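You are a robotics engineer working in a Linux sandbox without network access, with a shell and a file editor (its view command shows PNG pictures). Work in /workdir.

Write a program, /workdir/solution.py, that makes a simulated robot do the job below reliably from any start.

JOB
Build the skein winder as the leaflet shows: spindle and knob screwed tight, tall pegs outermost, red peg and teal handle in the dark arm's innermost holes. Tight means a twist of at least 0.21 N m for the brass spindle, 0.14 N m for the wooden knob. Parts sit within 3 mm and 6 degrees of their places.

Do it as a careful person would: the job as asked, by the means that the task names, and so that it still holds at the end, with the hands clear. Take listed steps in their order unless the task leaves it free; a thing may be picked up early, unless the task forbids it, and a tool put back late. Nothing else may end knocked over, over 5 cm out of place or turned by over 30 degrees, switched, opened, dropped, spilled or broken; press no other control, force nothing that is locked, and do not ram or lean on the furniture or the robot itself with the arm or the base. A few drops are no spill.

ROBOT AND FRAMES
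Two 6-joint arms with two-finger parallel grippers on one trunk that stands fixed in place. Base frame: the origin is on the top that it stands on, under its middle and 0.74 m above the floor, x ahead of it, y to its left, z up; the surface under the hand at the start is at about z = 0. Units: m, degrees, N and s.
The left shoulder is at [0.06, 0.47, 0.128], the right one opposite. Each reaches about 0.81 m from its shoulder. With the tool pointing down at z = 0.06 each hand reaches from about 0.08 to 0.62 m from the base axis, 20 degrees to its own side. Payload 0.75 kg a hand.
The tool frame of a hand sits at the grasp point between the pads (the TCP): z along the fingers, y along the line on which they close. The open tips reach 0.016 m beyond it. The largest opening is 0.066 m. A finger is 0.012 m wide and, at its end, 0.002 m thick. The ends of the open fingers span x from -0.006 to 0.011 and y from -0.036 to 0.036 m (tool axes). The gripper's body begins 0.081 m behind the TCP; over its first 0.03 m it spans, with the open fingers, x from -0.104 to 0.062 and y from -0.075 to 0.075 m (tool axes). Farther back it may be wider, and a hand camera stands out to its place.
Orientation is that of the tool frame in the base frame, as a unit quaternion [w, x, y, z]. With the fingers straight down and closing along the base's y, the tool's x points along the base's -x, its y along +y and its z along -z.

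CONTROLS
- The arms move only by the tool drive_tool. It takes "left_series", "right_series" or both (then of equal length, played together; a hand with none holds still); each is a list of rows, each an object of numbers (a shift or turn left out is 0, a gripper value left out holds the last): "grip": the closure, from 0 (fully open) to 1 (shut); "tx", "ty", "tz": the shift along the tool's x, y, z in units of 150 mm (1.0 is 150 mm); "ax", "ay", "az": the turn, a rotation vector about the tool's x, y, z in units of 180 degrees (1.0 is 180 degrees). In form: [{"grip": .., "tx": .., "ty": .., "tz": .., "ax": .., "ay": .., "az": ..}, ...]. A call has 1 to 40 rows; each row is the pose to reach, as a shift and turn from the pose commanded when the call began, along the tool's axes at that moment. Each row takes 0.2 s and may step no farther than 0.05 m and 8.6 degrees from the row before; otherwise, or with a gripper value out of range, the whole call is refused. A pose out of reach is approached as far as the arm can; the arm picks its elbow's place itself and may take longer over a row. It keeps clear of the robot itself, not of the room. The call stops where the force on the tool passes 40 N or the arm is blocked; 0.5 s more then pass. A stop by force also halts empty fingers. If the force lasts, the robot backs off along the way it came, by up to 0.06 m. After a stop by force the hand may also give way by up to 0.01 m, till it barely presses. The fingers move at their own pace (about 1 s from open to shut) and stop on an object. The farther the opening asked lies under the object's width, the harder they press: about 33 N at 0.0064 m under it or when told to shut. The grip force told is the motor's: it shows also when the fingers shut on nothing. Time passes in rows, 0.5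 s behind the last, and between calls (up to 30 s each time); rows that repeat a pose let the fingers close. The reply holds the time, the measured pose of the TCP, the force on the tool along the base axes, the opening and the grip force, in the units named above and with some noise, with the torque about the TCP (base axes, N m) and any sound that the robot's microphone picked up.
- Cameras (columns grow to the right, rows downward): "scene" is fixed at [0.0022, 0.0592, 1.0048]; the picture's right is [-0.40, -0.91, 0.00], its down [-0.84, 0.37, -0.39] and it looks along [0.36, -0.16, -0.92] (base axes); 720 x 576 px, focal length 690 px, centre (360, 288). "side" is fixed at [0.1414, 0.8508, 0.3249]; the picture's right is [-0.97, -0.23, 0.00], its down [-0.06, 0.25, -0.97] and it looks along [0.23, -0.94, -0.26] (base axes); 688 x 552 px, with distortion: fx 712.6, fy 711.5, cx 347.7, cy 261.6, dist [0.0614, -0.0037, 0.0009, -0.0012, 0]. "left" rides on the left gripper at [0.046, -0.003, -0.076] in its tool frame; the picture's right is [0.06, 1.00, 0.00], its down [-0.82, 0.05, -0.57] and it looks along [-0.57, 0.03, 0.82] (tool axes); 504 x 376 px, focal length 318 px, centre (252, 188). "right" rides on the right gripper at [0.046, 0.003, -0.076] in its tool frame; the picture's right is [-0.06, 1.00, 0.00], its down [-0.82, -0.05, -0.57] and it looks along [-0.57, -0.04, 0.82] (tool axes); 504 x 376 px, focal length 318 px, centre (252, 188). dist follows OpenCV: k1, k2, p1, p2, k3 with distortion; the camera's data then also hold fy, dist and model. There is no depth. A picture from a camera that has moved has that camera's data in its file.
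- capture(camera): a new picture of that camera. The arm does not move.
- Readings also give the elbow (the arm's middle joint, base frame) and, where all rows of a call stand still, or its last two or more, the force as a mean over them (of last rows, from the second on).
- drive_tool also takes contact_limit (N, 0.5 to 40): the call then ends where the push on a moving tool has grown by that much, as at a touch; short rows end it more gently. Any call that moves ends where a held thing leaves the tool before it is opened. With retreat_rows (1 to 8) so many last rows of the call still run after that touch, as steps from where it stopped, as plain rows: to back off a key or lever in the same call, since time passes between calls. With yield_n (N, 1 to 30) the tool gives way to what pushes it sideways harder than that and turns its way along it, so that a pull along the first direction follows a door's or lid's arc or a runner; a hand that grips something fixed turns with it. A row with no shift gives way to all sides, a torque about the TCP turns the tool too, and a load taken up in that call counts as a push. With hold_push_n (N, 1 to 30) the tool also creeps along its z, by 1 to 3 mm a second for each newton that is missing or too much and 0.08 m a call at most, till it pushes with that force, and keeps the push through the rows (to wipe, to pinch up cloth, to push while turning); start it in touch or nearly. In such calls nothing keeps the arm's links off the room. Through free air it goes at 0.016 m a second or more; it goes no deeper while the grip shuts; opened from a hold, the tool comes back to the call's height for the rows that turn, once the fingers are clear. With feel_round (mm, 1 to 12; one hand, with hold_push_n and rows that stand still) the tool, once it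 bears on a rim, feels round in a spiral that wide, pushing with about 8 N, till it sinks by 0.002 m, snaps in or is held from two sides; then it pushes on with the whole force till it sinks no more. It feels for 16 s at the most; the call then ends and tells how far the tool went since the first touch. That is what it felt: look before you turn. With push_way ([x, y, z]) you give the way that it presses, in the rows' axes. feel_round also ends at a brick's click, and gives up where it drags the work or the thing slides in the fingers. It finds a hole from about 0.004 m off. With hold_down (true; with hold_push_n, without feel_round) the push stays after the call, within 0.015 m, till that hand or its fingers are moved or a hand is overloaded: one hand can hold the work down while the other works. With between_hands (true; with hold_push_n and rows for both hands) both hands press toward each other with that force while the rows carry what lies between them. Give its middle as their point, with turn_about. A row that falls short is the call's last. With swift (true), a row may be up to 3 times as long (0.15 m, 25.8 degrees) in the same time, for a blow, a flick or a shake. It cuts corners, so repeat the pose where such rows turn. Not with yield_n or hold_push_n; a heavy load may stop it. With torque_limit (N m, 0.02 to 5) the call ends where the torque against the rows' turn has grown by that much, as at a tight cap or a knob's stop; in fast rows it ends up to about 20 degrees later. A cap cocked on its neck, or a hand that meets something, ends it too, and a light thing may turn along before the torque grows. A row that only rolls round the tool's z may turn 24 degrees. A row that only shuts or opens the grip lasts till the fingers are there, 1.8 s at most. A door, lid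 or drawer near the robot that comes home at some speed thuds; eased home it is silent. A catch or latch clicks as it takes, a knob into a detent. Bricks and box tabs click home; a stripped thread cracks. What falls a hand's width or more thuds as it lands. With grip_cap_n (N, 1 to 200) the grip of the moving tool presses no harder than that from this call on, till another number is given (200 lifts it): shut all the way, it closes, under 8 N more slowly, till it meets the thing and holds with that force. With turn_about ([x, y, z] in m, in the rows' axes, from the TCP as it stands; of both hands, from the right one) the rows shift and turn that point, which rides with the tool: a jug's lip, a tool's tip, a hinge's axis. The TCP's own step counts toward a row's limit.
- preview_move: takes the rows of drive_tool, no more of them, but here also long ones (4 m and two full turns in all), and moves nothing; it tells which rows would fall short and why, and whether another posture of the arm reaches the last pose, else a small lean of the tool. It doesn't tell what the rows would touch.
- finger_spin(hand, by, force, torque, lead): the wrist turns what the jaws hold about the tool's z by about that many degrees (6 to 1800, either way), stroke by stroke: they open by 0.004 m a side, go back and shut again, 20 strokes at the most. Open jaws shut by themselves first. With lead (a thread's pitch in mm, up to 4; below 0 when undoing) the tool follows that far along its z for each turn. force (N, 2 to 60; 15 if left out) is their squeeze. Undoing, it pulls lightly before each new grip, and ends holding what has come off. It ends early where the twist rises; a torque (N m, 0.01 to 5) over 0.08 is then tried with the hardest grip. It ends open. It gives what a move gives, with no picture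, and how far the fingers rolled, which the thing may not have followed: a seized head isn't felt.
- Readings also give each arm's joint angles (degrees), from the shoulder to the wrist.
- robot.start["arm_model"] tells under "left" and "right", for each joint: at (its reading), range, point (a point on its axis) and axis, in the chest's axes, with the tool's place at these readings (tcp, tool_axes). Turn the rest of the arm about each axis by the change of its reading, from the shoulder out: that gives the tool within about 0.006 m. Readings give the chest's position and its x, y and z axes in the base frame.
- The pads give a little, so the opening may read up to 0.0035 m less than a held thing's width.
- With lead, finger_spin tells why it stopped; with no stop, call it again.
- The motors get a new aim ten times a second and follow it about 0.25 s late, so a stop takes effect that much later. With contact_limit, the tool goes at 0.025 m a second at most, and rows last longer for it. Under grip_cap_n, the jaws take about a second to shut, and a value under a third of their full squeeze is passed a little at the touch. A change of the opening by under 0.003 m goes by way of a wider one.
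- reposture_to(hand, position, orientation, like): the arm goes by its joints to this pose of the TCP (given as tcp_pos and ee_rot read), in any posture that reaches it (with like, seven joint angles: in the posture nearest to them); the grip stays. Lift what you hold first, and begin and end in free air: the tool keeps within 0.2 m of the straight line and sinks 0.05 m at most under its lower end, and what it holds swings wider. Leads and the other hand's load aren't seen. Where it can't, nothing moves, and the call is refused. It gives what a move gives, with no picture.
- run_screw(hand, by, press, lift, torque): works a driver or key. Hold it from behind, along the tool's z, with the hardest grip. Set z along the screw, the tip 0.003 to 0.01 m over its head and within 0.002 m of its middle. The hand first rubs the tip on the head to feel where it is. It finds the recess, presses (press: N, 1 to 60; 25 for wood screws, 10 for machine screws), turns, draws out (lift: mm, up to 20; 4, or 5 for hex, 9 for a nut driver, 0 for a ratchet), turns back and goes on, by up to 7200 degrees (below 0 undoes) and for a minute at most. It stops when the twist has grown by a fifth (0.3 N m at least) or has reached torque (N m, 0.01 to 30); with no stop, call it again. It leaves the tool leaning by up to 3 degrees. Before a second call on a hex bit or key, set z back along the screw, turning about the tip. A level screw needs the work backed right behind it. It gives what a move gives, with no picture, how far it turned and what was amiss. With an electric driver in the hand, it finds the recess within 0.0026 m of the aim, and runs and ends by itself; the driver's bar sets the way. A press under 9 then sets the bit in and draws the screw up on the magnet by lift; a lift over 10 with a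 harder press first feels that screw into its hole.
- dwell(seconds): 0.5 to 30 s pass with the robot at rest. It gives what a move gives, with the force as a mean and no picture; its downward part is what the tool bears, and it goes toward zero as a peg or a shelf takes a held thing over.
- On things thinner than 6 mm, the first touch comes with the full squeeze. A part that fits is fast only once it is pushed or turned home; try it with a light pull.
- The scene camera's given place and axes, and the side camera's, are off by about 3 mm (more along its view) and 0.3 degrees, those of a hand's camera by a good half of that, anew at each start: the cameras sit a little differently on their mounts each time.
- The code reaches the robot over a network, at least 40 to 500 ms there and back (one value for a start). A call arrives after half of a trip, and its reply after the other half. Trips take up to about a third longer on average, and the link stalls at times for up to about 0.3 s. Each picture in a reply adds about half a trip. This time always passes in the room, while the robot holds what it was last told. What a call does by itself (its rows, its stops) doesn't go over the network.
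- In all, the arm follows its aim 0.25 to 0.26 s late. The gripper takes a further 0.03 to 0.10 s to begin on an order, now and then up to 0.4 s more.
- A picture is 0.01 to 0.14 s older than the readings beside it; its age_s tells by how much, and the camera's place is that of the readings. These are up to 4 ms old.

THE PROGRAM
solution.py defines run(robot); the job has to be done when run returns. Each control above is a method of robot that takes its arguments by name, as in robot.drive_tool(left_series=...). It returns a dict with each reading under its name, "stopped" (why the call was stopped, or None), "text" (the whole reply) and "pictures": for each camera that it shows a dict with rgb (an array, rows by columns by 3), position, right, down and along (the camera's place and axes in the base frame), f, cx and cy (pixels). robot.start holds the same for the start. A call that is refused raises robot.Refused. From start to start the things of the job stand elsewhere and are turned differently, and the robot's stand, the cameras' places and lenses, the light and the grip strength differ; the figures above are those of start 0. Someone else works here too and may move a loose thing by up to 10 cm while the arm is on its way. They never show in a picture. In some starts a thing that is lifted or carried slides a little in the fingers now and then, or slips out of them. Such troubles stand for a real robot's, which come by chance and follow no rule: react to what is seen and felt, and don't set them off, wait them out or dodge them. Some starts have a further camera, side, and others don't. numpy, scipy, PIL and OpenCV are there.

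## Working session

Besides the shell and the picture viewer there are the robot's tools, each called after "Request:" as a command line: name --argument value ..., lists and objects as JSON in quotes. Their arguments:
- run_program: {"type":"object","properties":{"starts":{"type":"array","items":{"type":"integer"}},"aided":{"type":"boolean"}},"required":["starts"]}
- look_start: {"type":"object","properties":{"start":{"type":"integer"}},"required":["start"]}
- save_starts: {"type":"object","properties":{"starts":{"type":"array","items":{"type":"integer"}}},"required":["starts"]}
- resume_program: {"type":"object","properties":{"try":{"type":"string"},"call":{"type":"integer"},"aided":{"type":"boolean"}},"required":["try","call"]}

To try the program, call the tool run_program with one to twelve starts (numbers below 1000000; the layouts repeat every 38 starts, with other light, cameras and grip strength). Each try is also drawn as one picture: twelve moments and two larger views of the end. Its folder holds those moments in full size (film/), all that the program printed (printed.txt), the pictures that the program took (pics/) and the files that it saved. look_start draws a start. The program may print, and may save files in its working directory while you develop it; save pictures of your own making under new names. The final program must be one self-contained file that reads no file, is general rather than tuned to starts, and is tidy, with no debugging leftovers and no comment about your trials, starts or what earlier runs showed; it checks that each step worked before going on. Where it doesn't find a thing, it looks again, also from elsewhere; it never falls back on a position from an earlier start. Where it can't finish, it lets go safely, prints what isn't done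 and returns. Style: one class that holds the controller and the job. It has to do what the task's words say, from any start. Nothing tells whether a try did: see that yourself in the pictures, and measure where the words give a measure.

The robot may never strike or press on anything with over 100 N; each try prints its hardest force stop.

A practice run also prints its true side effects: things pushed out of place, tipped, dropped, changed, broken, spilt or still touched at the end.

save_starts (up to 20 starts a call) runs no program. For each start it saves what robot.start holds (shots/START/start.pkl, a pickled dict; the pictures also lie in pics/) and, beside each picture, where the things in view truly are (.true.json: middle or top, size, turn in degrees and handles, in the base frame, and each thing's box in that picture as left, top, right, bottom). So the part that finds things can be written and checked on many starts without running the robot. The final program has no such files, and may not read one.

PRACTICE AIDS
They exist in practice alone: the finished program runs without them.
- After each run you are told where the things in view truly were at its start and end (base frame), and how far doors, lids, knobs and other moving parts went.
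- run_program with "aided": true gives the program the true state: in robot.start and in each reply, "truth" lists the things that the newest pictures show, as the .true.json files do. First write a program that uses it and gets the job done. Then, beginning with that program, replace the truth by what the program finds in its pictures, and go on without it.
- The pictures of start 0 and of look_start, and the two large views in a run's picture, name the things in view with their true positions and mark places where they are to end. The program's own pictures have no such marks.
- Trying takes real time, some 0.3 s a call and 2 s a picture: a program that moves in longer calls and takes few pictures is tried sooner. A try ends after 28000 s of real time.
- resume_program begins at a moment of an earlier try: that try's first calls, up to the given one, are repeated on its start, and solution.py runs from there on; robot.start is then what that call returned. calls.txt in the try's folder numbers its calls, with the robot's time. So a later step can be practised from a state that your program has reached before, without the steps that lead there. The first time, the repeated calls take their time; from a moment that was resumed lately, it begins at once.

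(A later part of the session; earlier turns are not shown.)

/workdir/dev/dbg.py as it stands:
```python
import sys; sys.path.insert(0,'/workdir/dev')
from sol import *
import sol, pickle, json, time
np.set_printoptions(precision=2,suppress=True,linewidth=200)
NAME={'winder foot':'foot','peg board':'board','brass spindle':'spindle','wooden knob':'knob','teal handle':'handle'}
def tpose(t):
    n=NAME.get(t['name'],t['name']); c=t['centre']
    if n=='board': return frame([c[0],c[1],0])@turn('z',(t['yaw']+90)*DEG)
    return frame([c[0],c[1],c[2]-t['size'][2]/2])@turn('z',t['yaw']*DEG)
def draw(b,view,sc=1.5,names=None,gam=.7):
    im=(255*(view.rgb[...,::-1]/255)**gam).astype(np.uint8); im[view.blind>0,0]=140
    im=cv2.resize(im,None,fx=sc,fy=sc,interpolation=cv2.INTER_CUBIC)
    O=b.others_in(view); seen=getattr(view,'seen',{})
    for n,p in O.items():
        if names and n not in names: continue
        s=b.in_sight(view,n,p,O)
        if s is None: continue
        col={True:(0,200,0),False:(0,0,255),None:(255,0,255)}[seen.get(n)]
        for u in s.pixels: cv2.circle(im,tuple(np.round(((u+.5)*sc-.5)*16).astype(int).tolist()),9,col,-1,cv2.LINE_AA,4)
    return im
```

```bash
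cd /workdir; cat src/d_move.py
```

```text
    # ------------------------------------------------------------ moving

    def tool(self, hand):
        return self.pose(hand + " tool")

    def joints_for(self, hand, tool):
        """The true joint angles at which the tool has this pose."""
        return arm_joints(inv(self.pose(hand + " base")) @ tool @ inv(self.nodes[hand + " tool"].local))

    def digest(self, hand, reply, aim=None):
        """Takes in a reply; without an aim, the robot has made the measured pose its commanded one."""
        arm, self.reply = self.arms[hand], reply
        before = arm.reading
        for side in HANDS:
            self.read(side)
        moved = twist_of(inv(before) @ arm.reading)
        self.drift(hand, np.linalg.norm(moved[:3]) + 0.1 * np.linalg.norm(moved[3:]))
        self.halted = reply["stopped"] or "out of reach" in reply["text"] and "it is out of reach"
        if aim is None or self.halted:
            aim, arm.way = arm.reading, np.zeros(6)
        arm.aim = aim
        if arm.holds and arm.opening < arm.held_width - 0.007:
            name, arm.holds = arm.holds, None
            self.attach(name, None)
            self.nodes[name].lost = True
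            raise Setback(f"the {name} is not in the hand")

    def drive(self, hand, aims, step=0.035, rest=0, grip=None, **options):
        """Drives through commanded poses in short rows; tells whether it got through."""
        arm = self.arms[hand]
        rows = []
        for start, end in itertools.pairwise([arm.aim, *aims]):
            way = twist_of(inv(start) @ end)
            count = int(max(np.linalg.norm(way[:3]) / step, np.linalg.norm(way[3:]) / (8 * DEG))) + 1
            rows += [blend(start, end, (k + 1) / count) for k in range(count)]
        rows += rows[-1:] * rest
        while rows:
            twists = [twist_of(inv(arm.aim) @ row) for row in rows[:40]]
            count = next((k for k, twist in enumerate(twists) if np.linalg.norm(twist[3:]) > 2.6), len(twists))
            series = [dict(zip(("tx", "ty", "tz", "ax", "ay", "az"), (twist / ROW_UNITS).tolist()),
                           **({} if grip is None else {"grip": grip})) for twist in twists[:count]]
            self.digest(hand, self.robot.drive_tool(**{hand + "_series": series}, **options), rows[count - 1])
            if self.halted:
                return False
            rows = rows[count:]
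        return True

    def follow(self, hand, path, kick=0.4, gain=1.0, **options):
        """Takes the true tool along a path of joint angles, allowing for the joints' friction."""
        arm = self.arms[hand]
        last = self.joints_for(hand, self.tool(hand))
        aim, aims = arm_joints(inv(frame(SHOULDER[hand])) @ arm.aim), []
        for joints in path:
            change = wrap(joints - last)
            way = np.where(np.abs(change) > 0.03 * DEG, np.sign(change), arm.way)
            aim = aim + gain * change + (way - arm.way) * DEAD_BAND * kick
            arm.way, last = way, joints
            aims.append(frame(SHOULDER[hand]) @ arm_frames(aim)[-1])
        return self.drive(hand, aims, **options)

    def line(self, hand, goal, step=0.02, **options):
        """Moves the tool straight to a pose."""
        start = self.tool(hand)
        way = twist_of(inv(start) @ goal)
        count = int(max(np.linalg.norm(way[:3]) / step, np.linalg.norm(way[3:]) / (5 * DEG))) + 1
        return self.follow(hand, [self.joints_for(hand, blend(start, goal, (k + 1) / count)) for k in range(count)],
                           **options)

    def settle(self, hand, goal, point=(0, 0, 0), within=0.5 * MM, height=1.5 * MM, tries=10):
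        """Corrects the tool until a point that it carries is where it would be at the goal."""
        for attempt in range(tries + 1):
            tool = self.tool(hand)
            miss = apply(goal, point) - apply(tool, point)
            askew = np.linalg.norm(twist_of(inv(tool) @ goal)[3:])
            if np.hypot(*miss[:2]) < within and abs(miss[2]) < height and askew < within / MM * 1.2 * DEG:
                return True
            if attempt < tries:
                self.follow(hand, [self.joints_for(hand, goal)], kick=0.33 * 0.9 ** attempt)
        return False

    def turns_to(self, hand, goal, point):
        """Turns of four joints that take a carried point to its place at the goal, and how far each moves it.

        Waist and wrist see to the sideways miss and the heading, the shoulder to the height."""
        tool = self.tool(hand)
        spot = apply(tool, point)
        twists = self.locate(hand)[1][:, self.nodes[hand + " joints"].rows]
        effects = np.vstack([twists[:3] + np.cross(twists[3:].T, spot).T, twists[5] * 0.04])
        miss = np.r_[apply(goal, point) - spot, twist_of(goal @ inv(tool))[5] * 0.04]
        levers = np.linalg.norm(effects, axis=0)
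        third = max((4, 3, 2), key=lambda k: abs(np.linalg.det(effects[:, [0, 1, k, 5]])) / levers[k] * (k + 4))
        turns = np.zeros(6)
        turns[[0, 1, third, 5]] = np.linalg.solve(effects[:, [0, 1, third, 5]], miss)
        return turns, np.abs(turns) * levers

    def trim(self, hand, goal, point, within=0.4 * MM, tries=8):
        """Sets waist and wrist so that the shoulder alone, which spoils no aim, can finish the move."""
        for _ in range(tries):
            turns, ways = self.turns_to(hand, goal, point)
            wanted = (ways > within) & (np.arange(6) != 1)
            if not wanted.any() or not self.follow(hand, [self.joints_for(hand, self.tool(hand)) + turns * wanted]):
                return

    def lag(self, hand):
        """How far the shoulder holds the tool above its command, which is a measure of the push."""
        arm = self.arms[hand]
        aim, now = (arm_joints(inv(frame(SHOULDER[hand])) @ pose)[1] for pose in (arm.aim, arm.reading))
        return (aim - now) * np.hypot(*(arm.reading[:3, 3] - SHOULDER[hand])[:2])

    def dip(self, hand, distance):
        """Lowers the command by the shoulder alone."""
        arm = self.arms[hand]
        aim = arm_joints(inv(frame(SHOULDER[hand])) @ arm.aim)
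        aim[1] += distance / np.hypot(*(arm.reading[:3, 3] - SHOULDER[hand])[:2])
        return self.drive(hand, [frame(SHOULDER[hand]) @ arm_frames(aim)[-1]], step=0.004)

    def set_fingers(self, hand, opening, **options):
        grip = float(np.clip(1 - opening / FULL_OPENING, 0, 1))
        self.drive(hand, [self.arms[hand].aim], rest=1, grip=grip, **options)

    # ------------------------------------------------------------ keeping clear

    def obstacles(self, hand, skip=()):
        """Points on everything that this hand and its load must not touch."""
        skip = {*skip, self.arms[hand].holds}
        return np.vstack([self.fixtures, self.clutter]
                         + [apply(self.pose(name), SHAPES[name].cloud) for name in self.parts() if name not in skip])

    def reach(self, hand, tool):
        """The joint angles for a tool pose, or None if the arm cannot take it with room to spare."""
        joints, (low, high) = self.joints_for(hand, tool), JOINT_RANGE + self.nodes[hand + " joints"].local
        return None if (joints < low).any() or (joints > high).any() or self.elbow_out(hand, joints) else joints

    @staticmethod
    def elbow_out(hand, joints):
        """Whether the upper arm leans out over the side of the table."""
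        return np.sin(joints[1]) * np.sin(joints[0]) * np.sign(SHOULDER[hand][1]) > 0.3

    def clearance(self, tool, opening, points, load=None):
        """The room around the hand; the fingers and the load, given as (shape, pose in the tool), need less."""
        local = apply(inv(tool), points)
        local = local[((local - [0, 0, -0.07]) ** 2).sum(1) < 0.26 ** 2]
        palm = apply(tool, np.vstack([piece.points for piece in PALM]))
        room = [0.06, palm[:, 2].min(), palm[:, 1].min() - TABLE[0][1] + 0.01]
        if len(local):
            room += [distance_to(piece, local) for piece in PALM]
            room += [distance_to(piece, local - [0, side * opening / 2, 0]) + 0.008
                     for side in FINGERS for piece in FINGERS[side]]
        if load:
            shape, place = load
            body = apply(tool @ place, shape.box.points)
            room += [distance_to(shape.box, apply(inv(tool @ place), points)) + 0.008, body[:, 1].min() - TABLE[0][1]]
        return min(room)

    def load_of(self, hand):
        name = self.arms[hand].holds
        return name and (SHAPES[name], self.nodes[name].local)

    def lowest(self, hand, tool):
        """The height of the lowest point of the fingers and their load."""
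        load = self.load_of(hand)
        below = [apply(tool @ load[1], load[0].box.points)[:, 2].min()] if load else []
        return min([*apply(tool, TIP_EDGE)[:, 2], *below])

    def raised(self, hand, tool, rise):
        """The tool lifted, and drawn in or let out as far as the arm's reach demands."""
        outward = np.r_[(tool[:3, 3] - SHOULDER[hand])[:2], 0]
        outward /= np.linalg.norm(outward)
        for move in sorted(np.arange(-0.16, 0.17, 0.02), key=abs):
            pose = frame(outward * move + [0, 0, rise]) @ tool
            if self.reach(hand, pose) is not None:
                return pose
        return shift(z=rise) @ tool

    def route(self, hand, goal, rises, swing):
        """Joint angles for going up, across and down; swing pushes the middle of the way outward."""
        start = self.tool(hand)
        tops = [self.raised(hand, pose, rise) for pose, rise in zip((start, goal), rises)]
        legs = [[self.joints_for(hand, blend(low, top, share)) for share in np.linspace(0, 1, int(rise / 0.025) + 2)]
                for low, top, rise in zip((start, goal), tops, rises)]
        first, last = legs[0][-1], legs[1][-1]
        shares = np.linspace(0, 1, int(np.max(np.abs(last - first) * [0.5, 0.5, 0.4, 0.2, 0.2, 0.2]) / 0.025) + 3)
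        across = [first + (last - first) * s + swing * np.sin(np.pi * s) * np.array([0, 1, -1.3, 0, 0.3, 0])
                  for s in shares[1:-1]]
        bounds = np.vstack([legs[0][0], legs[1][0], JOINT_RANGE + self.nodes[hand + " joints"].local])
        return np.clip(legs[0][1:] + across + legs[1][::-1], bounds.min(0), bounds.max(0))

    def travel(self, hand, goal, opening=None):
        """Takes the tool to a pose in free air by the lowest way that keeps well clear of everything."""
        arm, points, load = self.arms[hand], self.obstacles(hand), self.load_of(hand)
        base, width = self.pose(hand + " base"), max(arm.opening, opening or 0)
        ends = (self.tool(hand), goal)

        def room_at(tool):
            return min(self.clearance(tool, width, points, load), self.lowest(hand, tool) + 0.008)

        spare, best = [room_at(pose) for pose in ends], None
        floors = [self.lowest(hand, pose) for pose in ends]
        for level, swing in itertools.product(min(floors) + np.arange(0, 0.25, 0.03), (0, 0.25)):
            path = self.route(hand, goal, [max(level - floor, 0) for floor in floors], swing)
            margin = 0.0
            for joints in path:
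                tool = base @ arm_frames(joints)[-1]
                need = min(0.035, *(room - 0.003 + 0.25 * np.linalg.norm((tool - pose)[:3, 3])
                                    for room, pose in zip(spare, ends)))
                margin = min(margin, room_at(tool) - need, -0.03 * self.elbow_out(hand, joints))
            if best is None or margin > best[0] + 0.002:
                best = margin, path
            if margin >= 0:
                break
        grip = None if opening is None else 1 - min(opening / FULL_OPENING, 1)
        if not self.follow(hand, best[1], rest=1, grip=grip):
            raise Setback(f"the {hand} arm was stopped on its way: {self.halted}")
        self.settle(hand, goal, within=3 * MM, height=4 * MM, tries=2)

    def park(self, hand):
        goal = pointing(SHOULDER[hand] + [0.2, 0.03, 0.14], 0)
        if np.linalg.norm((self.tool(hand) - goal)[:3, 3]) > 0.03:
            self.travel(hand, goal, None if self.arms[hand].holds else FULL_OPENING)

    def view_from(self, hand, point, distance, swivel=0.0, lean=10 * DEG):
        """Takes a picture of a point from about this distance, with the wrist turned about this way."""
        outward, points, best = heading(point - SHOULDER[hand]), self.obstacles(hand), None
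        ray = np.array([-0.36, 0, 0.93])
        for yaw, tilt, more in itertools.product(np.arange(-120, 121, 30) * DEG, np.arange(-15, 61, 15) * DEG,
                                                 (0, 0.05, 0.1, 0.17)):
            cost = abs(yaw - swivel) * 0.5 + abs(tilt - lean) + 6 * more
            tool = pointing(point, outward + yaw, tilt) @ frame(-ray * (distance + more) - LENS[hand])
            if (best is None or cost < best[0]) and self.reach(hand, tool) is not None:
                room = min(self.clearance(tool, FULL_OPENING, points, self.load_of(hand)), self.lowest(hand, tool))
                if room > 0.035:
                    best = cost, tool
        if best is None:
            return None
        self.travel(hand, best[1], None if self.arms[hand].holds else FULL_OPENING)
        return self.look(hand)
```

```bash
cd /workdir; cat src/e_skill.py
```

```text
    # ------------------------------------------------------------ picking

    def stance(self, hand, tool, opening, points, load=None):
        """The cost of working at a tool pose and of rising from it, or None if that cannot be done."""
        leeway = 0.008 if self.arms[hand].holds else 0
        upright = tool[2, 2] < -0.45 and apply(tool, TIP_EDGE)[:, 2].min() > -leeway
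        joints = self.reach(hand, tool) if upright else None
        if joints is None or self.reach(hand, shift(z=0.025) @ tool) is None:
            return None
        room = min(self.clearance(shift(z=up) @ tool, opening, points, load) for up in (0, 0.04))
        if room < 0.006 - leeway:
            return None
        return (3 * max(0, 1 - room / 0.035) ** 2 + 0.25 * abs(joints[5]) + 0.2 * abs(joints[3])
                + 2 * max(0, 0.6 - joints[4]) + 2 * max(0, 0.7 - joints[2]) + 0.5 * (1 + tool[2, 2]))

    def best_spin(self, hand, name, pose, hold, points, opening, carried):
        """Of the turns that leave a part looking the same, the one that suits the arm best, with its cost."""
        spins = np.arange(0, 360, 15) * DEG
        if name in BARS or name in WASHERS and self.nodes[name].parent == "board" and not carried:
            spins = (0, np.pi)
        elif abs(pose[2, 2]) < 0.7:
            spins = heading(pose[2]) - heading(hold[:3, 1]) + np.array([-1, 1]) * np.pi / 2
        load = (SHAPES[name], inv(hold)) if carried else None
        costs = [self.stance(hand, pose @ turn("z", spin) @ hold, opening, points, load) for spin in spins]
        return min(((cost, spin) for cost, spin in zip(costs, spins) if cost is not None), default=(np.inf, 0))

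    def spin_for(self, hand, step):
        """The best turn of the held part at its place, with its cost."""
        name, points = step.part, self.obstacles(hand, self.bed_of(step))
        return self.best_spin(hand, name, self.pose(step.on) @ step.place, inv(self.nodes[name].local), points,
                              2 * SHAPES[name].side + NARROW_GAP, True)

    def holder_of(self, name):
        return next((hand for hand in HANDS if self.nodes[name].parent == hand + " tool"), None)

    def plan_pick(self, step):
        """The hand, grasp (in the part's frame) and opening that suit both picking the part up and putting it in."""
        name, target = step.part, self.pose(step.on) @ step.place
        if hand := self.holder_of(name):
            return SimpleNamespace(cost=self.spin_for(hand, step)[0], hand=hand, grasp=None)
        best, width, parent = SimpleNamespace(cost=np.inf), 2 * SHAPES[name].side, self.nodes[name].parent
        from_above = step.on and (name == "knob" or name == "spindle" and parent == step.on)
        for hand in HANDS:
            here = self.obstacles(hand, [name, *(self.bed_of(step) if parent in self.built else [])])
            there = self.obstacles(hand, [name, *self.bed_of(step)])
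            for gap, (cost, hold) in itertools.product((WIDE_GAP, NARROW_GAP), holds_on(name)[:1 if from_above else None]):
                cost += 1.5 * (gap == NARROW_GAP)
                if cost < best.cost:
                    pick, spin = self.best_spin(hand, name, self.pose(name), hold, here, width + gap, False)
                    cost += pick
                if cost < best.cost:
                    cost += self.best_spin(hand, name, target, hold, there, width + NARROW_GAP, True)[0]
                if cost < best.cost:
                    best = SimpleNamespace(cost=cost, hand=hand, grasp=turn("z", spin) @ hold, opening=width + gap)
        return best

    def confirm(self, hand, name):
        """Makes sure by a picture that a part is where the plan has it."""
        view = self.look(hand)
        if not view.seen.get(name) and not self.track(view, name, 3):
            self.nodes[name].lost = True
            self.find(view, name)
            raise Setback(f"the {name} is not where it was")

    def close_in(self, hand, goal, stages):
        """Brings the open fingers toward a grasp, along the tool's axis."""
        for away in stages:
            self.line(hand, goal @ shift(z=-away), step=0.006)
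            self.settle(hand, goal @ shift(z=-away), within=2 * MM, height=1.5 * MM + away / 4, tries=3)

    def close_on(self, hand, goal, stages):
        self.close_in(hand, goal, stages)
        self.trim(hand, shift(z=(self.tool(hand) - goal)[2, 3]) @ goal, [0, 0, 0.008], within=0.5 * MM, tries=6)
        self.set_fingers(hand, 0)

    def grip(self, name, plan):
        hand, grasp = plan.hand, plan.grasp
        self.park(HANDS[hand == "left"])
        back = self.pose(name) @ grasp @ shift(z=-0.055)
        self.travel(hand, back if self.reach(hand, back) is not None else shift(z=0.04) @ self.pose(name) @ grasp,
                    FULL_OPENING)
        self.confirm(hand, name)
        self.set_fingers(hand, plan.opening)
        self.close_in(hand, self.pose(name) @ grasp, (0.028,))
        self.confirm(hand, name)
        self.close_on(hand, self.pose(name) @ grasp, (0.012, 0))
        self.take_hold(hand, name, grasp)

    def take_hold(self, hand, name, grasp):
        """The shut fingers have centred the part and squared it to themselves."""
        arm = self.arms[hand]
        if not -0.0075 < arm.opening - 2 * SHAPES[name].side < 0.003:
            self.shake(name, 3)
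            raise Setback(f"the fingers missed the {name}")
        arm.holds, arm.held_width = name, arm.opening
        self.attach(name, hand + " tool")
        node = self.nodes[name]
        across = node.local[:3, :3] @ grasp[:3, 1]
        node.local = screw(np.r_[0, 0, 0, np.cross(across, [0, 1, 0])]) @ node.local
        node.local = shift(y=-apply(node.local, grasp[:3, 3])[1]) @ node.local
        self.loosen(name, self.tool(hand), spread((0.4, 0.15, 0.5), (0.4, 0.6, 0.3)), keep=(1, 0, 1, 0, 1, 0))

    def lift(self, hand, height):
        """Raises the hand, at first straight up."""
        start = self.tool(hand)
        poses = [shift(z=rise) @ start for rise in (0.007, 0.014, 0.021)] + [self.raised(hand, start, height)]
        self.follow(hand, [self.joints_for(hand, pose) for pose in poses], step=0.01, rest=1)

    # ------------------------------------------------------------ placing

    def goal_for(self, step, lift=0.0, aside=(0, 0)):
        """The tool pose that puts the held part so far above its place."""
        return self.pose(step.on) @ shift(*aside, lift) @ step.place @ step.spin @ inv(self.nodes[step.part].local)

    def height_of(self, step):
        return (self.pose(step.part) - self.pose(step.on) @ step.place)[2, 3]

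    def carry(self, hand, step):
        """Brings the held part over its place, turned as suits the arm."""
        cost, spin = self.spin_for(hand, step)
        if np.isinf(cost):
            raise Setback(f"there is no room for the {step.part}")
        step.spin = turn("z", spin)
        self.travel(hand, self.goal_for(step, step.gate + 0.03))

    def bed_of(self, step):
        """The parts that the hand may come close to in this step."""
        return [name for name in self.built if name not in PEGS and step.on]

    def bear(self, hand, push):
        """Sets the command so far below where it would just keep the tool sinking."""
        self.dip(hand, self.arms[hand].free_lag + push - self.lag(hand))

    def sink(self, hand, step, push):
        """Lowers the held part until it bears on something."""
        for _ in range(25):
            slack = self.arms[hand].free_lag + push - self.lag(hand)
            if slack < MM or self.height_of(step) < step.floor - 0.005:
                return
            if self.height_of(step) > step.gate - 0.002 or slack < 0.005:
                self.dip(hand, min(slack, 0.005))
            else:
                self.line(hand, shift(z=-0.006) @ self.tool(hand), step=0.003, kick=0)

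    def seat(self, hand, step):
        """Lowers the held part into its place; where it bears on a rim, tries the spots around."""
        self.line(hand, self.goal_for(step, step.gate + 0.008), step=0.004)
        self.arms[hand].free_lag = max(self.lag(hand), 0)
        self.sight_joint(hand, step)
        for spot in SEARCH[:7 if step.part in BARS else 10]:
            self.trim(hand, self.goal_for(step, min(self.height_of(step), step.gate), spot),
                      self.nodes[step.part].local[:3, 3], tries=6)
            self.step_note("trimmed", hand, step)
            self.sink(hand, step, 0.008 if step.part in BARS else 0.01)
            self.step_note("sunk", hand, step)
            self.bear(hand, 0.002)
            if step.part in PEGS:
                self.shake(step.on, 2)
            self.sight_joint(hand, step)
            self.step_note("seen", hand, step)
            aside = np.hypot(*(self.pose(step.part) - self.pose(step.on) @ step.place)[:2, 3])
            if self.height_of(step) < step.floor + 0.004 and (aside < 1.5 * MM or step.part != "knob"):
                return True
        return False

    def put_in(self, hand, step):
        """Carries the held part to its place and seats it, with a fresh approach if it will not go in."""
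        for _ in range(2):
            self.carry(hand, step)
            self.sight_joint(hand, step)
            if self.seat(hand, step):
                return
            self.lift(hand, step.gate + 0.025 - self.height_of(step))
            self.shake(step.part)
            if step.on:
                self.shake(step.on)
        raise Setback(f"the {step.part} does not go in")

    def sight_joint(self, hand, step):
        """Takes a picture of the held part and of the work under it."""
        view = self.look(hand)
        if view.seen.get(step.part) is False:
            self.track(view, step.part, 4)
        bars = [name for name in self.built[::-1] if name in BARS and view.seen.get(name) is not None]
        if step.on and bars and not any(view.seen[name] or self.track(view, name, 4) for name in bars):
            raise Setback("the winder is not where it was")

    def step_note(self, *a):
        pass

    def let_go(self, hand, name, parent):
        self.bear(hand, -0.006)
        self.attach(name, parent)
        self.arms[hand].holds = None
        self.set_fingers(hand, 2 * SHAPES[name].side + NARROW_GAP)

    def release(self, hand, step):
        """Leaves the held part at its place and measures how it sits."""
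        name = step.part
        self.let_go(hand, name, step.on)
        if step.on:
            self.add(name, step.on, step.place @ step.spin, spread((0.3, 0.3, 2), (1, 1, 0.5)))
        else:
            self.add(name, None, step.place @ step.spin, np.zeros(6))
        self.shake(name)
        self.line(hand, self.tool(hand) @ shift(z=-0.02), step=0.008)
        self.lift(hand, 0.03)
        self.confirm(hand, name)
        self.step_note("released", hand, step)

    # ------------------------------------------------------------ screwing

    def roll(self, hand, angle, step, rest=0, **options):
        """Turns the last joint alone; tells whether it got through."""
        count = int(abs(angle) / (150 * DEG)) + 1
        shares = np.pad(np.linspace(0, angle / count, int(abs(angle) / count / step) + 2)[1:], (0, rest), "edge")
        for _ in range(count):
            reply = self.robot.drive_tool(**{hand + "_series": [{"az": share / np.pi} for share in shares]}, **options)
            self.digest(hand, reply, self.arms[hand].aim @ turn("z", angle / count))
            if self.halted:
                return False
        return True

    def regrip(self, hand, step):
        """Lets go of a part that stands in its thread, winds the wrist back and grips the part again."""
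        name, arm = step.part, self.arms[hand]
        self.let_go(hand, name, step.on)
        self.add(name, step.on, step.place @ shift(z=self.height_of(step)), spread((0.3, 0.3, 1), 0.3))
        self.line(hand, shift(z=0.012) @ self.tool(hand))
        self.roll(hand, -ROLL_SPAN - arm.joints[5], 22 * DEG)
        self.shake(step.on)
        self.look(hand)
        grasp = frame(self.pose(name)[:3, 3]) @ turn("z", heading(-self.tool(hand)[:3, 0])) @ holds_on(name)[0][1]
        self.close_on(hand, grasp, (0,))
        arm.holds = name
        self.attach(name, hand + " tool")
        self.step_note("regripped", hand, step)

    def screw_home(self, hand, step):
        """Runs the held part down its thread, stroke by stroke, and tightens it."""
        arm = self.arms[hand]
        for _ in range(12):
            self.bear(hand, 0.004)
            if not self.roll(hand, ROLL_SPAN - arm.joints[5], 8 * DEG, torque_limit=0.1):
                self.regrip(hand, step)
                if self.tighten(hand, TIGHT[step.part] + 0.11):
                    return
            self.regrip(hand, step)
        raise Setback(f"the {step.part} does not get tight")

    def tighten(self, hand, twist):
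        """Turns on in small steps, bearing down so that the foot cannot turn along, until the twist is reached."""
        felt, lags = [0], []
        for count in range(25):
            if count % 5 == 0:
                self.bear(hand, 0.016 + 0.001 * count)
            self.roll(hand, 4 * DEG, 2 * DEG, rest=4)
            felt.append(self.reply[hand + "_ft_torque"][2])
            lags.append("%.2f/%.1f" % (felt[-1], (arm_joints(inv(frame(SHOULDER[hand])) @ self.arms[hand].aim)[5] - self.arms[hand].joints[5]) / DEG))
            if min(felt[-2:]) > twist:
                break
        self.step_note("tight %s" % " ".join(lags), hand, None)
        self.roll(hand, -twist_of(inv(self.arms[hand].reading) @ self.arms[hand].aim)[5], 2 * DEG)
        return min(felt[-2:]) > twist
```

```bash
cd /workdir; cat src/f_job.py; cat src/c_find.py
```

```text
    # ------------------------------------------------------------ the job

    def start_job(self):
        self.built, self.clutter = [], np.zeros((0, 3))
        self.fixtures = np.vstack([column(0, 0, 0.025, 0.5), column(0, 0, 0.045, 0.05)]
                                  + [column(*SHOULDER[hand][:2], 0.095, 0.06) for hand in HANDS])

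    def survey(self, *needed):
        """Looks over the table; for what the scene camera does not show, the hands' cameras search too."""
        for hand in HANDS:
            self.park(hand)
        view = self.look("scene")
        for name, seen in view.seen.items():
            if seen is False and self.nodes[name].parent is None:
                self.find(view, name)
        self.find_all(view)
        self.map_clutter(view)
        for hand, side in zip(HANDS, (1, -1)):
            for x, y in itertools.product((0.15, 0.33, 0.5), (0.05, 0.3)):
                if not all(map(self.known, needed)):
                    view = self.view_from(hand, np.array([x, side * y, 0]), 0.28)
                    self.find_all(view or self.look("scene"))
            self.park(hand)
        for name in needed:
            if not self.known(name):
                raise Setback(f"the {name} is nowhere to be seen")

    def calibrate(self):
        """Looks at the parts in several postures, which reveals the errors of the arms and their cameras."""
        for hand, names in (("left", ("pale arm", "cross foot", "foot", "cross foot", "pale arm")),
                            ("right", ("board", "foot", "board", "foot", "board"))):
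            views = ((0.3, 0, 10), (0.22, 80, 0), (0.2, 0, 35), (0.2, -80, 15), (0.17, 0, 0))
            for name, (distance, swivel, lean) in zip(names, views):
                self.view_from(hand, self.pose(name)[:3, 3], distance, swivel * DEG, lean * DEG)
            self.park(hand)

    @staticmethod
    def crowding(sites, yaw, boxes, clouds):
        """How much level boxes (half lengths), centred at each of the sites, would crowd the things with these points."""
        total = 0
        for name, cloud in clouds.items():
            cloud = cloud[cloud[:, 2] < 0.16]
            cloud = cloud[np.unique(np.round(cloud[:, :2] / 0.008) @ [1, 1000], return_index=True)[1]]
            local = np.abs((cloud[:, :2] - sites[:, None]) @ turn("z", yaw)[:2, :2])
            room = np.min([np.linalg.norm(np.maximum(local - box, 0), axis=2).min(1) for box in boxes], 0)
            moving = 0.02 if name in (*BARS, "knob") else 0.05 if name in SMALL_PARTS else 0.3
            total += np.maximum(0.03 - room, 0) ** 2 / 0.03 + moving * (room < 0.006)
        return total

    def clouds(self, names):
        clouds = {name: apply(self.pose(name), SHAPES[name].cloud) for name in names if self.known(name)}
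        return {**clouds, "room": np.vstack([self.fixtures, self.clutter])}

    def arm_crowding(self, sites, yaw):
        """How much the winder's arms would crowd what is still about when they go on."""
        return self.crowding(sites, yaw, [(0.16, 0.025), (0.025, 0.16)], self.clouds(("leaflet", "knob", *PEGS)))

    def choose_site(self):
        """Where to build: clear of other things and within easy reach of both arms."""
        sites = grid((0.17, -0.14), (0.42, 0.14), 0.01)
        left, right = (np.linalg.norm(sites - SHOULDER[hand][:2], axis=1) for hand in HANDS)
        strain = 0.05 * np.maximum(right - 0.47, 0) + 0.1 * np.maximum(left - 0.55, 0)
        sites, strain = (values[(right < 0.54) & (left < 0.62)] for values in (sites, strain))
        yaws, feet = np.arange(0, 180, 10) * DEG, [(0.11, 0.018), (0.018, 0.11)]
        strain += np.min([self.arm_crowding(sites, yaw) for yaw in yaws[:9]], 0)
        others = self.clouds(SHAPES.keys() - {"foot", "cross foot"})
        fingers = corners((-45, -25, 25, 45), (-30, 30), (0,))
        second = {"cross foot": apply(self.pose("cross foot"), np.vstack([SHAPES["cross foot"].cloud, fingers]))}
        costs = np.array([strain + self.crowding(sites, yaw, feet, others) + self.crowding(sites, yaw, feet[:1], second)
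                          for yaw in yaws])
        yaw, site = np.unravel_index(costs.argmin(), costs.shape)
        return shift(*sites[site]) @ turn("z", yaws[yaw])

    def choose_heading(self):
        """The pose of the pale arm on the spindle: over the foot, unless another heading leaves more room."""
        foot, spindle = self.pose("foot"), self.pose("spindle")
        yaw = min(np.arange(-90, 90, 10) * DEG, key=lambda yaw: 0.002 * abs(np.sin(2 * yaw)) + 1e-4 * abs(yaw)
                  + self.arm_crowding(foot[None, :2, 3], heading(foot[:3, 0]) + yaw)[0])
        return shift(z=0.041) @ turn("z", heading(foot[:3, 0]) - heading(spindle[:3, 0]) + yaw)

    def examine(self, name):
        """Takes a close look at a small part to tell which way up it rests."""
        if name not in SMALL_PARTS or self.nodes[name].parent:
            return
        point = self.pose(name)[:3, 3]
        hand = min(HANDS, key=lambda side: np.linalg.norm(point - SHOULDER[side]))
        self.park(HANDS[hand == "left"])
        view = self.view_from(hand, point, 0.16, lean=15 * DEG)
        if view:
            self.find(view, name)

    def resting_step(self, step):
        """A move to a free spot on the table from which the part is easier to put in, or nearer the right way up."""
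        name, node = step.part, self.nodes[step.part]
        points, spots = self.obstacles(HANDS[0], [name]), grid((0.14, -0.36), (0.44, 0.36), 0.02)
        if name != "foot":
            site = STEPS[0].place[:2, 3]
            points = np.vstack([points, *(column(*site, radius, 0.01) for radius in (0.03, 0.06, 0.09, 0.12))])
        room = np.array([np.linalg.norm(points[:, :2] - spot, axis=1).min() for spot in spots])
        chosen = []
        for spot in spots[np.argsort(0.15 * np.abs(spots[:, 1]) - room)]:
            if len(chosen) < 5 and all(np.linalg.norm(spot - other) > 0.09 for other in chosen):
                chosen.append(spot)
        steady = name in BARS or name in WASHERS or name == "knob" and self.pose(name)[2, 2] > -0.7
        rest = SHAPES[name].rests[0 if steady else -1]

        def effort(move):
            apart = distance_to(SHAPES[name].box, apply(inv(move.place), points * [1, 1, 0] + [0, 0, 0.01]))
            cost = self.plan_pick(move).cost + 100 * max(0.03 - apart, 0) if apart > 0.005 else np.inf
            kept = node.parent, node.local
            if np.isfinite(cost):
                node.parent, node.local = None, move.place
                stand_up = fitting(name, None, shift(*move.place[:2, 3]), 0)
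                cost += min(self.plan_pick(stand_up if name == "knob" and not steady else step).cost, 30)
                node.parent, node.local = kept
            return cost

        yaws = np.arange(0, 360, 360 if steady and name not in BARS else 45) * DEG
        return min((fitting(name, None, shift(*spot) @ turn("z", yaw) @ rest, 0) for spot in chosen for yaw in yaws),
                   key=effort)

    def take(self, step, plan):
        """Picks the part up as planned, unless it is in the hand already, and puts it where the step has it."""
        if np.isinf(plan.cost):
            raise Setback(f"the {step.part} cannot be picked up")
        self.plan_note(step.part, plan, any(step is s for s in STEPS))
        if plan.grasp is not None:
            self.grip(step.part, plan)
            self.lift(plan.hand, 0.035)
            self.look(plan.hand)
        self.put_in(plan.hand, step)

    def set_aside(self, step):
        move = self.resting_step(step)
        plan = self.plan_pick(move)
        self.take(move, plan)
        self.release(plan.hand, move)

    def make_room(self, step):
        """Sets aside the loose parts that lie where this part is to go."""
        place = inv(self.pose(step.on) @ step.place)
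        for other in STEPS[len(self.built) + 1:]:
            if self.known(other.part) and self.nodes[other.part].parent is None and not self.holder_of(step.part):
                pose = place @ self.pose(other.part)
                hemmed_in = step.part == "foot" and other.part in PEGS and pose[2, 2] < 0.7 and np.hypot(*pose[:2, 3]) < 0.19
                if hemmed_in or distance_to(SHAPES[step.part].box, apply(pose, SHAPES[other.part].cloud)) < 0.004:
                    self.examine(other.part)
                    self.set_aside(other)

    def prepare(self, step):
        """A plan for picking the part up; where there is none, the part is first laid down anew."""
        for _ in range(3):
            self.examine(step.part)
            plan = self.plan_pick(step)
            if np.isfinite(plan.cost):
                return plan
            self.set_aside(step)
        return self.plan_pick(step)

    def plan_note(self, *a):
        pass

    def install(self, step):
        name = step.part
        if name in ("foot", "pale arm"):
            step.place = self.choose_site() if name == "foot" else self.choose_heading()
        if name in BARS:
            self.make_room(step)
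        plan = self.prepare(step)
        self.take(step, plan)
        if name in TIGHT:
            if self.tool(plan.hand)[2, 2] > -0.99:
                self.release(plan.hand, fitting(name, step.on, step.place @ shift(z=self.height_of(step)), 0))
                plan = self.plan_pick(step)
                self.grip(name, plan)
            self.screw_home(plan.hand, step)
        self.release(plan.hand, step)
        if step.on:
            self.add(name, step.on, step.place @ step.spin, spread(0.3, 0.3))
        self.built.append(name)

    def recover(self, step):
        """Gets the hands clear after a setback and looks where things are now."""
        for hand, arm in self.arms.items():
            if not arm.holds and arm.opening < 0.04:
                self.set_fingers(hand, min(arm.opening + 0.02, FULL_OPENING))
            if self.lowest(hand, self.tool(hand)) < 0.12:
                self.lift(hand, 0.04)
        self.survey(step.part, *self.built[:1])

    def build(self):
        self.survey(*SHAPES.keys() - {"leaflet"})
        self.calibrate()
        for step in STEPS:
            for attempt in range(5):
                try:
                    if attempt:
                        self.recover(step)
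                    self.install(step)
                    break
                except Setback as setback:
                    self.step_note(f"SETBACK {setback}", "left", None)
            else:
                raise Setback("gave up")
        for hand in HANDS:
            self.park(hand)


def run(robot):
    WinderBuilder(robot).build()

    # ------------------------------------------------------------ finding things anew

    def covered(self, view, names):
        """The pixels that these parts fill."""
        mask, others = np.zeros(view.blind.shape, np.uint8), self.others_in(view)
        for name in names:
            cloud = SHAPES[name].cloud
            seen = apply(others[name], cloud if SHAPES[name].profile is not None
                         else np.vstack([cloud, cloud * [1, 1, 0]]))
            seen = seen[seen[:, 2] > 0.02]
            if len(seen):
                cv2.fillConvexPoly(mask, cv2.convexHull(project(view, seen).round().astype(np.int32)), 1)
        return cv2.dilate(mask, np.ones((3, 3)))

    def free_colour(self, view, name):
        """Where the part's colour shows and no other known part accounts for it."""
        known = [other for other in self.parts() if other != name and (other != "board" or name in BARS)]
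        return self.colour_map(view, SHAPES[name].colour) * (1 - self.covered(view, known))

    def strange(self, view, name):
        """Where the picture shows neither the table nor another known part."""
        known = [other for other in self.parts() if other != name]
        return (1 - self.colour_map(view, "table")) * (1 - self.covered(view, known))

    def large_guesses(self, view, name):
        """The likeliest poses of a bar, the board or the leaflet, by colour inside and none around."""
        shape, camera, sheet = SHAPES[name], inv(self.pose(view.camera)), name == "leaflet"
        match = cv2.GaussianBlur(self.free_colour(view, name), (0, 0), 3 if sheet else 1)
        places = grid((*TABLE[0], 0), (*TABLE[1], 0), 0.012 if sheet else 0.006)
        if not sheet:
            middle = project(view, apply(camera, places + [0, 0, shape.top]))
            places = places[sample(cv2.dilate(match, np.ones((5, 5))), np.clip(middle[:, None], -9, 9999))[:, 0] > 0.4]
        core, found = shape.core[::len(shape.core) // 30 + 1], []
        for yaw in np.arange(-9, 10, 3) * DEG if sheet else np.arange(-90, 90, 3) * DEG:
            rest = turn("z", yaw) @ shape.rests[0]
            points = apply(camera, places)[:, None] + apply(rest, np.vstack([core, shape.halo])) @ camera[:3, :3].T
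            if len(places):
                values = sample(match, np.clip(project(view, points), -9, 9999), 0.1)
                score = values[:, :len(core)].mean(1) - values[:, len(core):].mean(1)
                found += [(score[k], frame(places[k]) @ rest) for k in np.argsort(-score)[:30]]
        guesses = []
        for score, pose in sorted(found, key=lambda item: -item[0]):
            if score > 0.1 and all(np.linalg.norm((pose - other)[:3, 3]) > 0.025 for other in guesses):
                guesses.append(pose)
        return guesses[:10] * 4 if sheet else guesses[:4] * 2

    def small_guesses(self, view, name):
        """Poses in which a small part might rest, at the likeliest spots of its colour."""
        shape, camera = SHAPES[name], self.pose(view.camera)
        match, middle = self.free_colour(view, name), shape.core.mean(0)
        size = shape.side * view.focal / camera[2, 3]
        if name == "knob":
            darker = cv2.morphologyEx(view.tone[..., 0], cv2.MORPH_BLACKHAT, np.ones((int(3 * size) | 1,) * 2))
            match = match * np.clip(darker / 0.3, 0, 1)
        around = np.maximum(match, self.strange(view, name))
        spots = cv2.GaussianBlur(match, (0, 0), 0.5 * size) - cv2.GaussianBlur(around, (0, 0), 1.8 * size)
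        pixels = peaks(spots, 40, int(3 * size) | 1)
        places = back_project(view, camera, pixels, middle[2])
        inside = ((places[:, :2] > TABLE[0]) & (places[:, :2] < TABLE[1])).all(1)
        guesses = []
        for pixel in pixels[inside][:5 if name == "knob" else 3]:
            for rest in shape.rests:
                for yaw in np.arange(0, 360, 360 if abs(rest[2, 2]) > 0.9 else 30) * DEG:
                    pose = turn("z", yaw) @ rest
                    centre = apply(pose, middle)
                    floor = self.floor_at(back_project(view, camera, pixel[None], centre[2] + 0.018)[0])
                    place = back_project(view, camera, pixel[None], centre[2] + floor)[0]
                    guesses.append(shift(*(place - centre)[:2], floor) @ pose)
        return guesses

    def floor_at(self, point):
        if "board" not in self.parts():
            return 0.0
        x, y, _ = np.abs(apply(inv(self.pose("board")), point))
        return SHAPES["board"].top if x < SHAPES["board"].end and y < SHAPES["board"].side else 0.0

    def find(self, view, name):
        """Searches a whole picture for a part that rests anywhere, and enters it if it is there."""
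        shape = SHAPES[name]
        large = shape.profile is None
        camera, motion = self.locate(view.camera)
        others, best = self.others_in(view), None
        match = self.free_colour(view, name) if large else self.strange(view, name)
        for pose in self.large_guesses(view, name) if large else self.small_guesses(view, name):
            if large and name in self.nodes and self.pose(name)[:3, 0] @ pose[:3, 0] < 0:
                pose = pose @ turn("z", np.pi)
            about = frame(apply(pose, shape.core.mean(0)))
            sigma = spread((6, 6, 0.1), (0.05, 0.05, 2)) if large else spread((3, 3, 0.2), (0.3, 0.3, 12))
            if name == "leaflet":
                sigma = spread((8, 8, 3), (0.5, 2, 2))
            change, shake = adjoint(inv(pose) @ about) * sigma, adjoint(inv(pose)) @ motion
            fit = self.fit(view, name, inv(camera) @ pose, change @ change.T + shake @ self.covariance @ shake.T,
                           others)
            if fit is None or fit.share < 0.4:
                continue
            hull = cv2.convexHull(project(view, apply(fit.pose, shape.cloud)).round().astype(np.int32))
            inside = cv2.fillConvexPoly(np.zeros(match.shape, np.uint8), hull, 1)
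            ring = cv2.dilate(inside, np.ones((11, 11))) > cv2.dilate(inside, np.ones((3, 3)))
            likeness = min(1, 0.3 + fit.colour) * (1 - 0.8 * match[ring].mean())
            fit.merit = fit.edges * (fit.edges ** 3 if name == "leaflet" else likeness)
            self.noted(view, name, fit)
            if best is None or fit.merit > best[0].merit:
                best = fit, pose, about, sigma
        if best is None or best[0].merit < GOOD_FIT - 0.05:
            return False
        fit, pose, about, sigma = best
        self.add(name, None, pose, np.zeros(6))
        self.nodes[name].lost = False
        self.loosen(name, about, sigma * [2, 2, 1, 1, 1, 1])
        self.fuse(view.camera, name, fit)
        return True

    def stock_board(self, view):
        """Enters the washers and tall pegs, which stand at the board's two ends."""
        white, seen = self.colour_map(view, "white", 1), inv(self.pose(view.camera)) @ self.pose("board")
        washers = np.array(list(WASHERS.values())) * MM
        ends = [sample(white, project(view, apply(seen, washers * [way, 1, 1] + [0, 0.008, 0.003]))).sum()
                for way in (1, -1)]
        if ends[1] > ends[0]:
            self.add("board", None, self.pose("board") @ turn("z", np.pi), spread((4, 4, 0.1), (0.05, 0.05, 1)))
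        for name, place in {**WASHERS, **TALL_PEGS}.items():
            self.add(name, "board", frame(np.array(place) * MM), spread(0.5, 0.5))

    def find_all(self, view):
        """Searches a picture for every thing whose place is not known; tells which are still missing."""
        for name in ("leaflet", "board") + BARS[::-1] + tuple(WASHERS) + tuple(TALL_PEGS) + SMALL_PARTS:
            new = name not in self.nodes
            if name not in (*WASHERS, *TALL_PEGS) if new else self.nodes[name].lost:
                if self.find(view, name) and new and name == "board":
                    self.stock_board(view)


    def map_clutter(self, view):
        """Points on the things that are no part of the job: each as tall as the scene picture allows."""
        grey = cv2.GaussianBlur(view.tone[..., 0], (0, 0), 1.2)
        marked = (cv2.morphologyEx(grey, cv2.MORPH_GRADIENT, np.ones((3, 3))) > 0.09)
        marked = (marked | (self.colour_map(view, "table") < 0.3)).astype(np.uint8)
        pixels = np.argwhere(view.blind)
        robot = pixels[back_project(view, self.pose("scene"), pixels[:, ::-1], 0)[:, 0] < BACK_OF_TABLE]
        explained = self.covered(view, self.parts())
        explained[tuple(robot.T)] = 1
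        marked[cv2.dilate(explained, np.ones((13, 13))) > 0] = 0
        for operation, size in ((cv2.MORPH_CLOSE, 21), (cv2.MORPH_OPEN, 13)):
            marked = cv2.morphologyEx(marked, operation, cv2.getStructuringElement(cv2.MORPH_ELLIPSE, (size, size)))
        points = grid((0.1, -0.56, 0), (0.74, 0.56, 0), 0.012)[:, None] + np.outer(np.arange(10) * 0.02, [0, 0, 1])
        pixels = np.clip(project(view, apply(inv(self.pose("scene")), points)), 0, view.size - 1)
        filled = np.logical_and.accumulate(sample(marked, pixels) > 0, 1)
        self.clutter = points[filled & (points[..., 2] < np.where(points[..., 0] > BACK_OF_TABLE, 0.19, 0.07))]
```

```bash
cd /workdir; cat dev/harness.py; cat dev/sm; cat dev/lg; cat dev/mk.py; cat solution.py; ls runs | tail -20
```

```text
from dbg import *
import os, traceback
class Proxy:
    def __init__(s,r,n=0): s._r=r; s.start=r.start; s.Refused=r.Refused; s.n=n; s.truth={}; s.f=open('calls.log','w'); s.last=None
    def __getattr__(s,k):
        def f(**kw):
            s.n+=1; r=getattr(s._r,k)(**kw); s.last=r
            for t in (r.get('truth') or []): s.truth.setdefault(t['name'],[]).append(t)
            a={x:(len(v) if x.endswith('series') else v) for x,v in kw.items()}
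            s.f.write(f"{s.n} {k} {a} :: {r.get('text','')[:1500] if k!='capture' else ''}\n"); s.f.flush()
            return r
        return f
class Dev(WinderBuilder):
    def log(s,*a):
        with open('log.txt','a') as f: print(s.robot.n,*a,file=f)
    def noted(s,view,name,fit):
        if not hasattr(view,'fits'): view.fits={}
        if fit is not None and name in s.nodes and not s.nodes[name].lost: fit.sur=s.surprise(view.camera,name,fit)
        view.fits[name]=fit
    def look(s,camera):
        before={n:s.pose(n) for n in s.parts()}; t0=s.pose(camera if camera=='scene' else camera+' tool')
        v=super().look(camera); d=(s.pose(camera if camera=='scene' else camera+' tool')-t0)[:3,3]/MM
        s.log('LOOK',camera,d.round(1),' '.join(f"{n[:2]+n[-1]}{'' if v.seen.get(n) else '!' if v.seen.get(n) is False else '?'}:{f.score:.2f}/{getattr(f,'sur',0):.0f}" for n,f in getattr(v,'fits',{}).items() if f))
        cv2.imwrite(f'o_{s.robot.n:04d}_{camera}.jpg',draw(s,v,1 if camera=='scene' else 1.5))
        return v
    def settle(s,hand,goal,point=(0,0,0),within=.5*MM,height=1.5*MM,tries=10):
        n=s.robot.n; r=super().settle(hand,goal,point,within,height,tries); t=s.tool(hand)
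        if within<2*MM: s.log(' settle',hand[0],s.robot.n-n,r,((apply(t,point)-apply(goal,point))/MM).round(1),(twist_of(inv(goal)@t)[3:]/DEG).round(1))
        return r
    def drive(s,hand,aims,**k):
        r=super().drive(hand,aims,**k)
        if not r: s.log('STOP',s.reply['stopped'])
        return r
    def save(s,tag):
        d={k:v for k,v in s.__dict__.items() if k!='robot'}; d['reply']={k:v for k,v in s.reply.items() if k!='pictures'}
        pickle.dump((s.robot.n,d),open(f'state_{tag}.pkl','wb'))
    @classmethod
    def load(c,robot,f):
        n,d=pickle.load(open(f,'rb')); s=c.__new__(c); s.__dict__.update(d); s.robot=Proxy(robot,n); return s
    def state(s,hand,tag=''):
        r=s.reply; n=s.arms[hand].holds
        s.log(tag,'F',r[hand+'_ft_force'],'T',r[hand+'_ft_torque'],'w',r[hand+'_gripper_width'],r[hand+'_finger_force'],'lag',((s.arms[hand].aim-s.arms[hand].reading)[:3,3]/MM).round(1),r['stopped'] or '')
    def off(s,name,parent,place,tag=''):
        t=twist_of(s.offset_of(name,parent,place)); s.log(tag,name,'off',(t[:3]/MM).round(1),(t[3:]/DEG).round(1)); return t
    def text(s,tag=''):
        s.log(tag,' | '.join(l for l in s.reply['text'].split('\n') if not l.startswith(('left_','right_','chest','t:'))))
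    def call(s,hand,fn,/,**k):
        s.digest(hand,getattr(s.robot,fn)(**k)); s.text(fn); s.state(hand)
    def step_note(s,tag,hand,step):
        r=s.reply; txt=''
        if step is not None:
            t=twist_of(inv(s.pose(step.on)@step.place@step.spin)@s.pose(step.part)); txt='%.1f %.1f z%.1f r%.0f %.0f %.0f'%(*t[:3]/MM,*t[3:]/DEG)
            if tag=='regripped': txt='z%.1f'%(t[2]/MM)
            txt+=' l%.0f/%.0f F%.0f'%(s.lag(hand)/MM,getattr(s.arms[hand],'free_lag',0)/MM,r[hand+'_ft_force'][2])
        s.log('.',tag,txt)
    def plan_note(s,name,p,direct):
        g=p.grasp
        s.log('PART',name,p.hand[0],'held' if g is None else '%.0f z%.0f g%.0f'%(np.arccos(np.clip(-g[2,2],-1,1))/DEG*np.sign(-g[2,0]),g[2,3]/MM,(p.opening-2*SHAPES[name].side)/MM),'c%.1f'%p.cost,'' if direct else 'REST')
    def truth(s,*names):
        T={}
        for c in ('scene',):
            for i,t in enumerate(s.robot.capture(camera=c)['truth']): T[t['name'],i]=t
        s.log('TRUE',[(k[-5:],t['centre'],t['yaw'],t['tilt']) for (k,i),t in T.items() if NAME.get(k,k) in names])
    def install(s,step):
        super().install(step); s.log('DONE',step.part,'t=%.0f'%s.reply['t']); s.place0=STEPS[0].place; s.save(step.part.replace(' ','_'))
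def guarded(body):
    def run(robot):
        b=Dev(Proxy(robot))
        try: body(b)
        except Exception as e:
            b.log('EXC',repr(e),' < '.join(f'{f.name}:{f.lineno}' for f in traceback.extract_tb(e.__traceback__)[::-1][:4])); b.save('exc')
    return run
def offline(path):
    n,d=pickle.load(open(path,'rb')); s=Dev.__new__(Dev); s.__dict__.update(d); s.robot=SimpleNamespace(n=n); return s
#!/bin/bash
# sm RUNGLOB [from] [to]: log without looks
for d in /workdir/runs/$1*/; do echo "== $d"; grep -v -E ' settle|LOOK' $d/log.txt | awk -v f=${2:-0} -v t=${3:-99999} '$1>=f && $1<=t' | sed -E 's/ +/ /g; s/ \. / /; s/trimmed/T/; s/sunk/S/; s/seen/L/; s/regripped/R/; s/; the commanded.*//; s/stopped in row//' | cut -c1-${W:-150} | awk '/PART|EXC/{printf "\n"} {printf "%s | ", $0} END{print ""}'; done
#!/bin/bash
# lg RUN [from] : compact log
cd /workdir/runs/$1*/ && grep -v ' settle' log.txt | sed -E 's/(left|right) joints allow a turn about the tool.s z of: \[[^]]*\]( \| )?//; s/ +/ /g' | awk -v f=${2:-0} -v t=${3:-99999} '$1>=f && $1<=t' | cut -c1-${W:-220}
import glob
s=''.join(open(f).read() for f in sorted(glob.glob('/workdir/src/*.py')))
open('/workdir/dev/sol.py','w').write(s)
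import sys; sys.path.insert(0,'/workdir/dev')
from harness import *
@guarded
def run(b):
    b.build()
016_start7
017_start4
018_start4
019_start4
020_start4
021_start4
022_start4
023_start4
024_start4
025_start0
025_start4
025_start5
025_start8
026_start0
026_start19
026_start2
026_start3
026_start30
026_start5
026_start7
```

```bash
cd /workdir; dev/sm 026_start0 560 900 | cut -c1-260
```

```text
== /workdir/runs/026_start0/
569 R z-0.3 l4/5 F6 | 580 tight 0.22/2.0 0.24/2.0 0.22/1.8 0.28/2.4 0.23/2.3 0.24/2.2 0.19/1.6 0.32/2.7 0.48/3.8  | 586 released 0.1 -0.2 z-0.3 r-0 0 -0 l-6/5 F-4 | 586 DONE knob t=1070 | 
586 PART tall peg 1 r 0 z100 g16 c0.4  | 615 T -0.4 -0.3 z17.7 r-0 0 0 l-1/1 F-0 | 620 S 2.2 0.2 z-5.7 r-1 1 0 l-1/1 F4 | 622 L 0.1 -0.2 z0.2 r-4 -0 -1 l2/1 F6 | 627 released 0.2 0.1 z2.5 r0 -1 0 l-8/1 F-3 | 627 DONE tall peg 1 t=1140 | 
627 PART tall peg 2 r -12 z61 g16 c1.0  | 657 T -0.1 0.8 z16.7 r-0 0 -0 l-0/3 F-0 | 661 S 0.1 -1.2 z-5.7 r-1 -1 -1 l2/3 F3 | 663 L 2.4 -0.3 z-7.4 r-4 -0 -1 l3/3 F-1 | 668 released -0.0 0.0 z-0.4 r-0 1 0 l8/3 F-3 | 668 DONE tall peg 2 t=1206 | 
668 PART tall peg 3 r 0 z100 g16 c0.5  | 690 T 0.9 1.0 z19.6 r-0 -0 0 l4/6 F2 | 695 S 0.2 0.5 z-5.2 r-2 1 0 l5/6 F4 | 697 L -0.9 -1.0 z0.6 r-6 4 1 l5/6 F5 | 702 released -0.2 0.2 z2.9 r-0 -0 0 l-1/6 F-4 | 702 DONE tall peg 3 t=1266 | 
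702 PART tall peg 4 r 0 z61 g16 c0.3  | 720 T 0.8 0.4 z16.0 r-0 -0 0 l-19/0 F3 | 728 S 0.2 1.0 z-10.1 r-0 1 -0 l-7/0 F9 | 730 L 0.3 -0.2 z1.5 r-2 -4 -0 l1/0 F7 | 735 released 0.0 -0.0 z1.1 r-1 -0 -0 l-6/0 F-4 | 735 DONE tall peg 4 t=1322 | 736 STOP None | 736 
741 PART red peg r 0 z49 g16 c0.6  | 770 T 0.7 0.6 z21.5 r2 -6 -1 l0/2 F0 | 778 S 1.9 6.1 z-2.2 r2 -6 -1 l12/2 F23 | 780 L 2.3 6.3 z-1.9 r2 -7 -0 l6/2 F17 | 785 SETBACK the red peg is not where it was  | 791 SETBACK the red peg cannot be picked up  | 798 SETBA
804 EXC Setback('gave up') build:1611 < run:5 < run:69 | 
```

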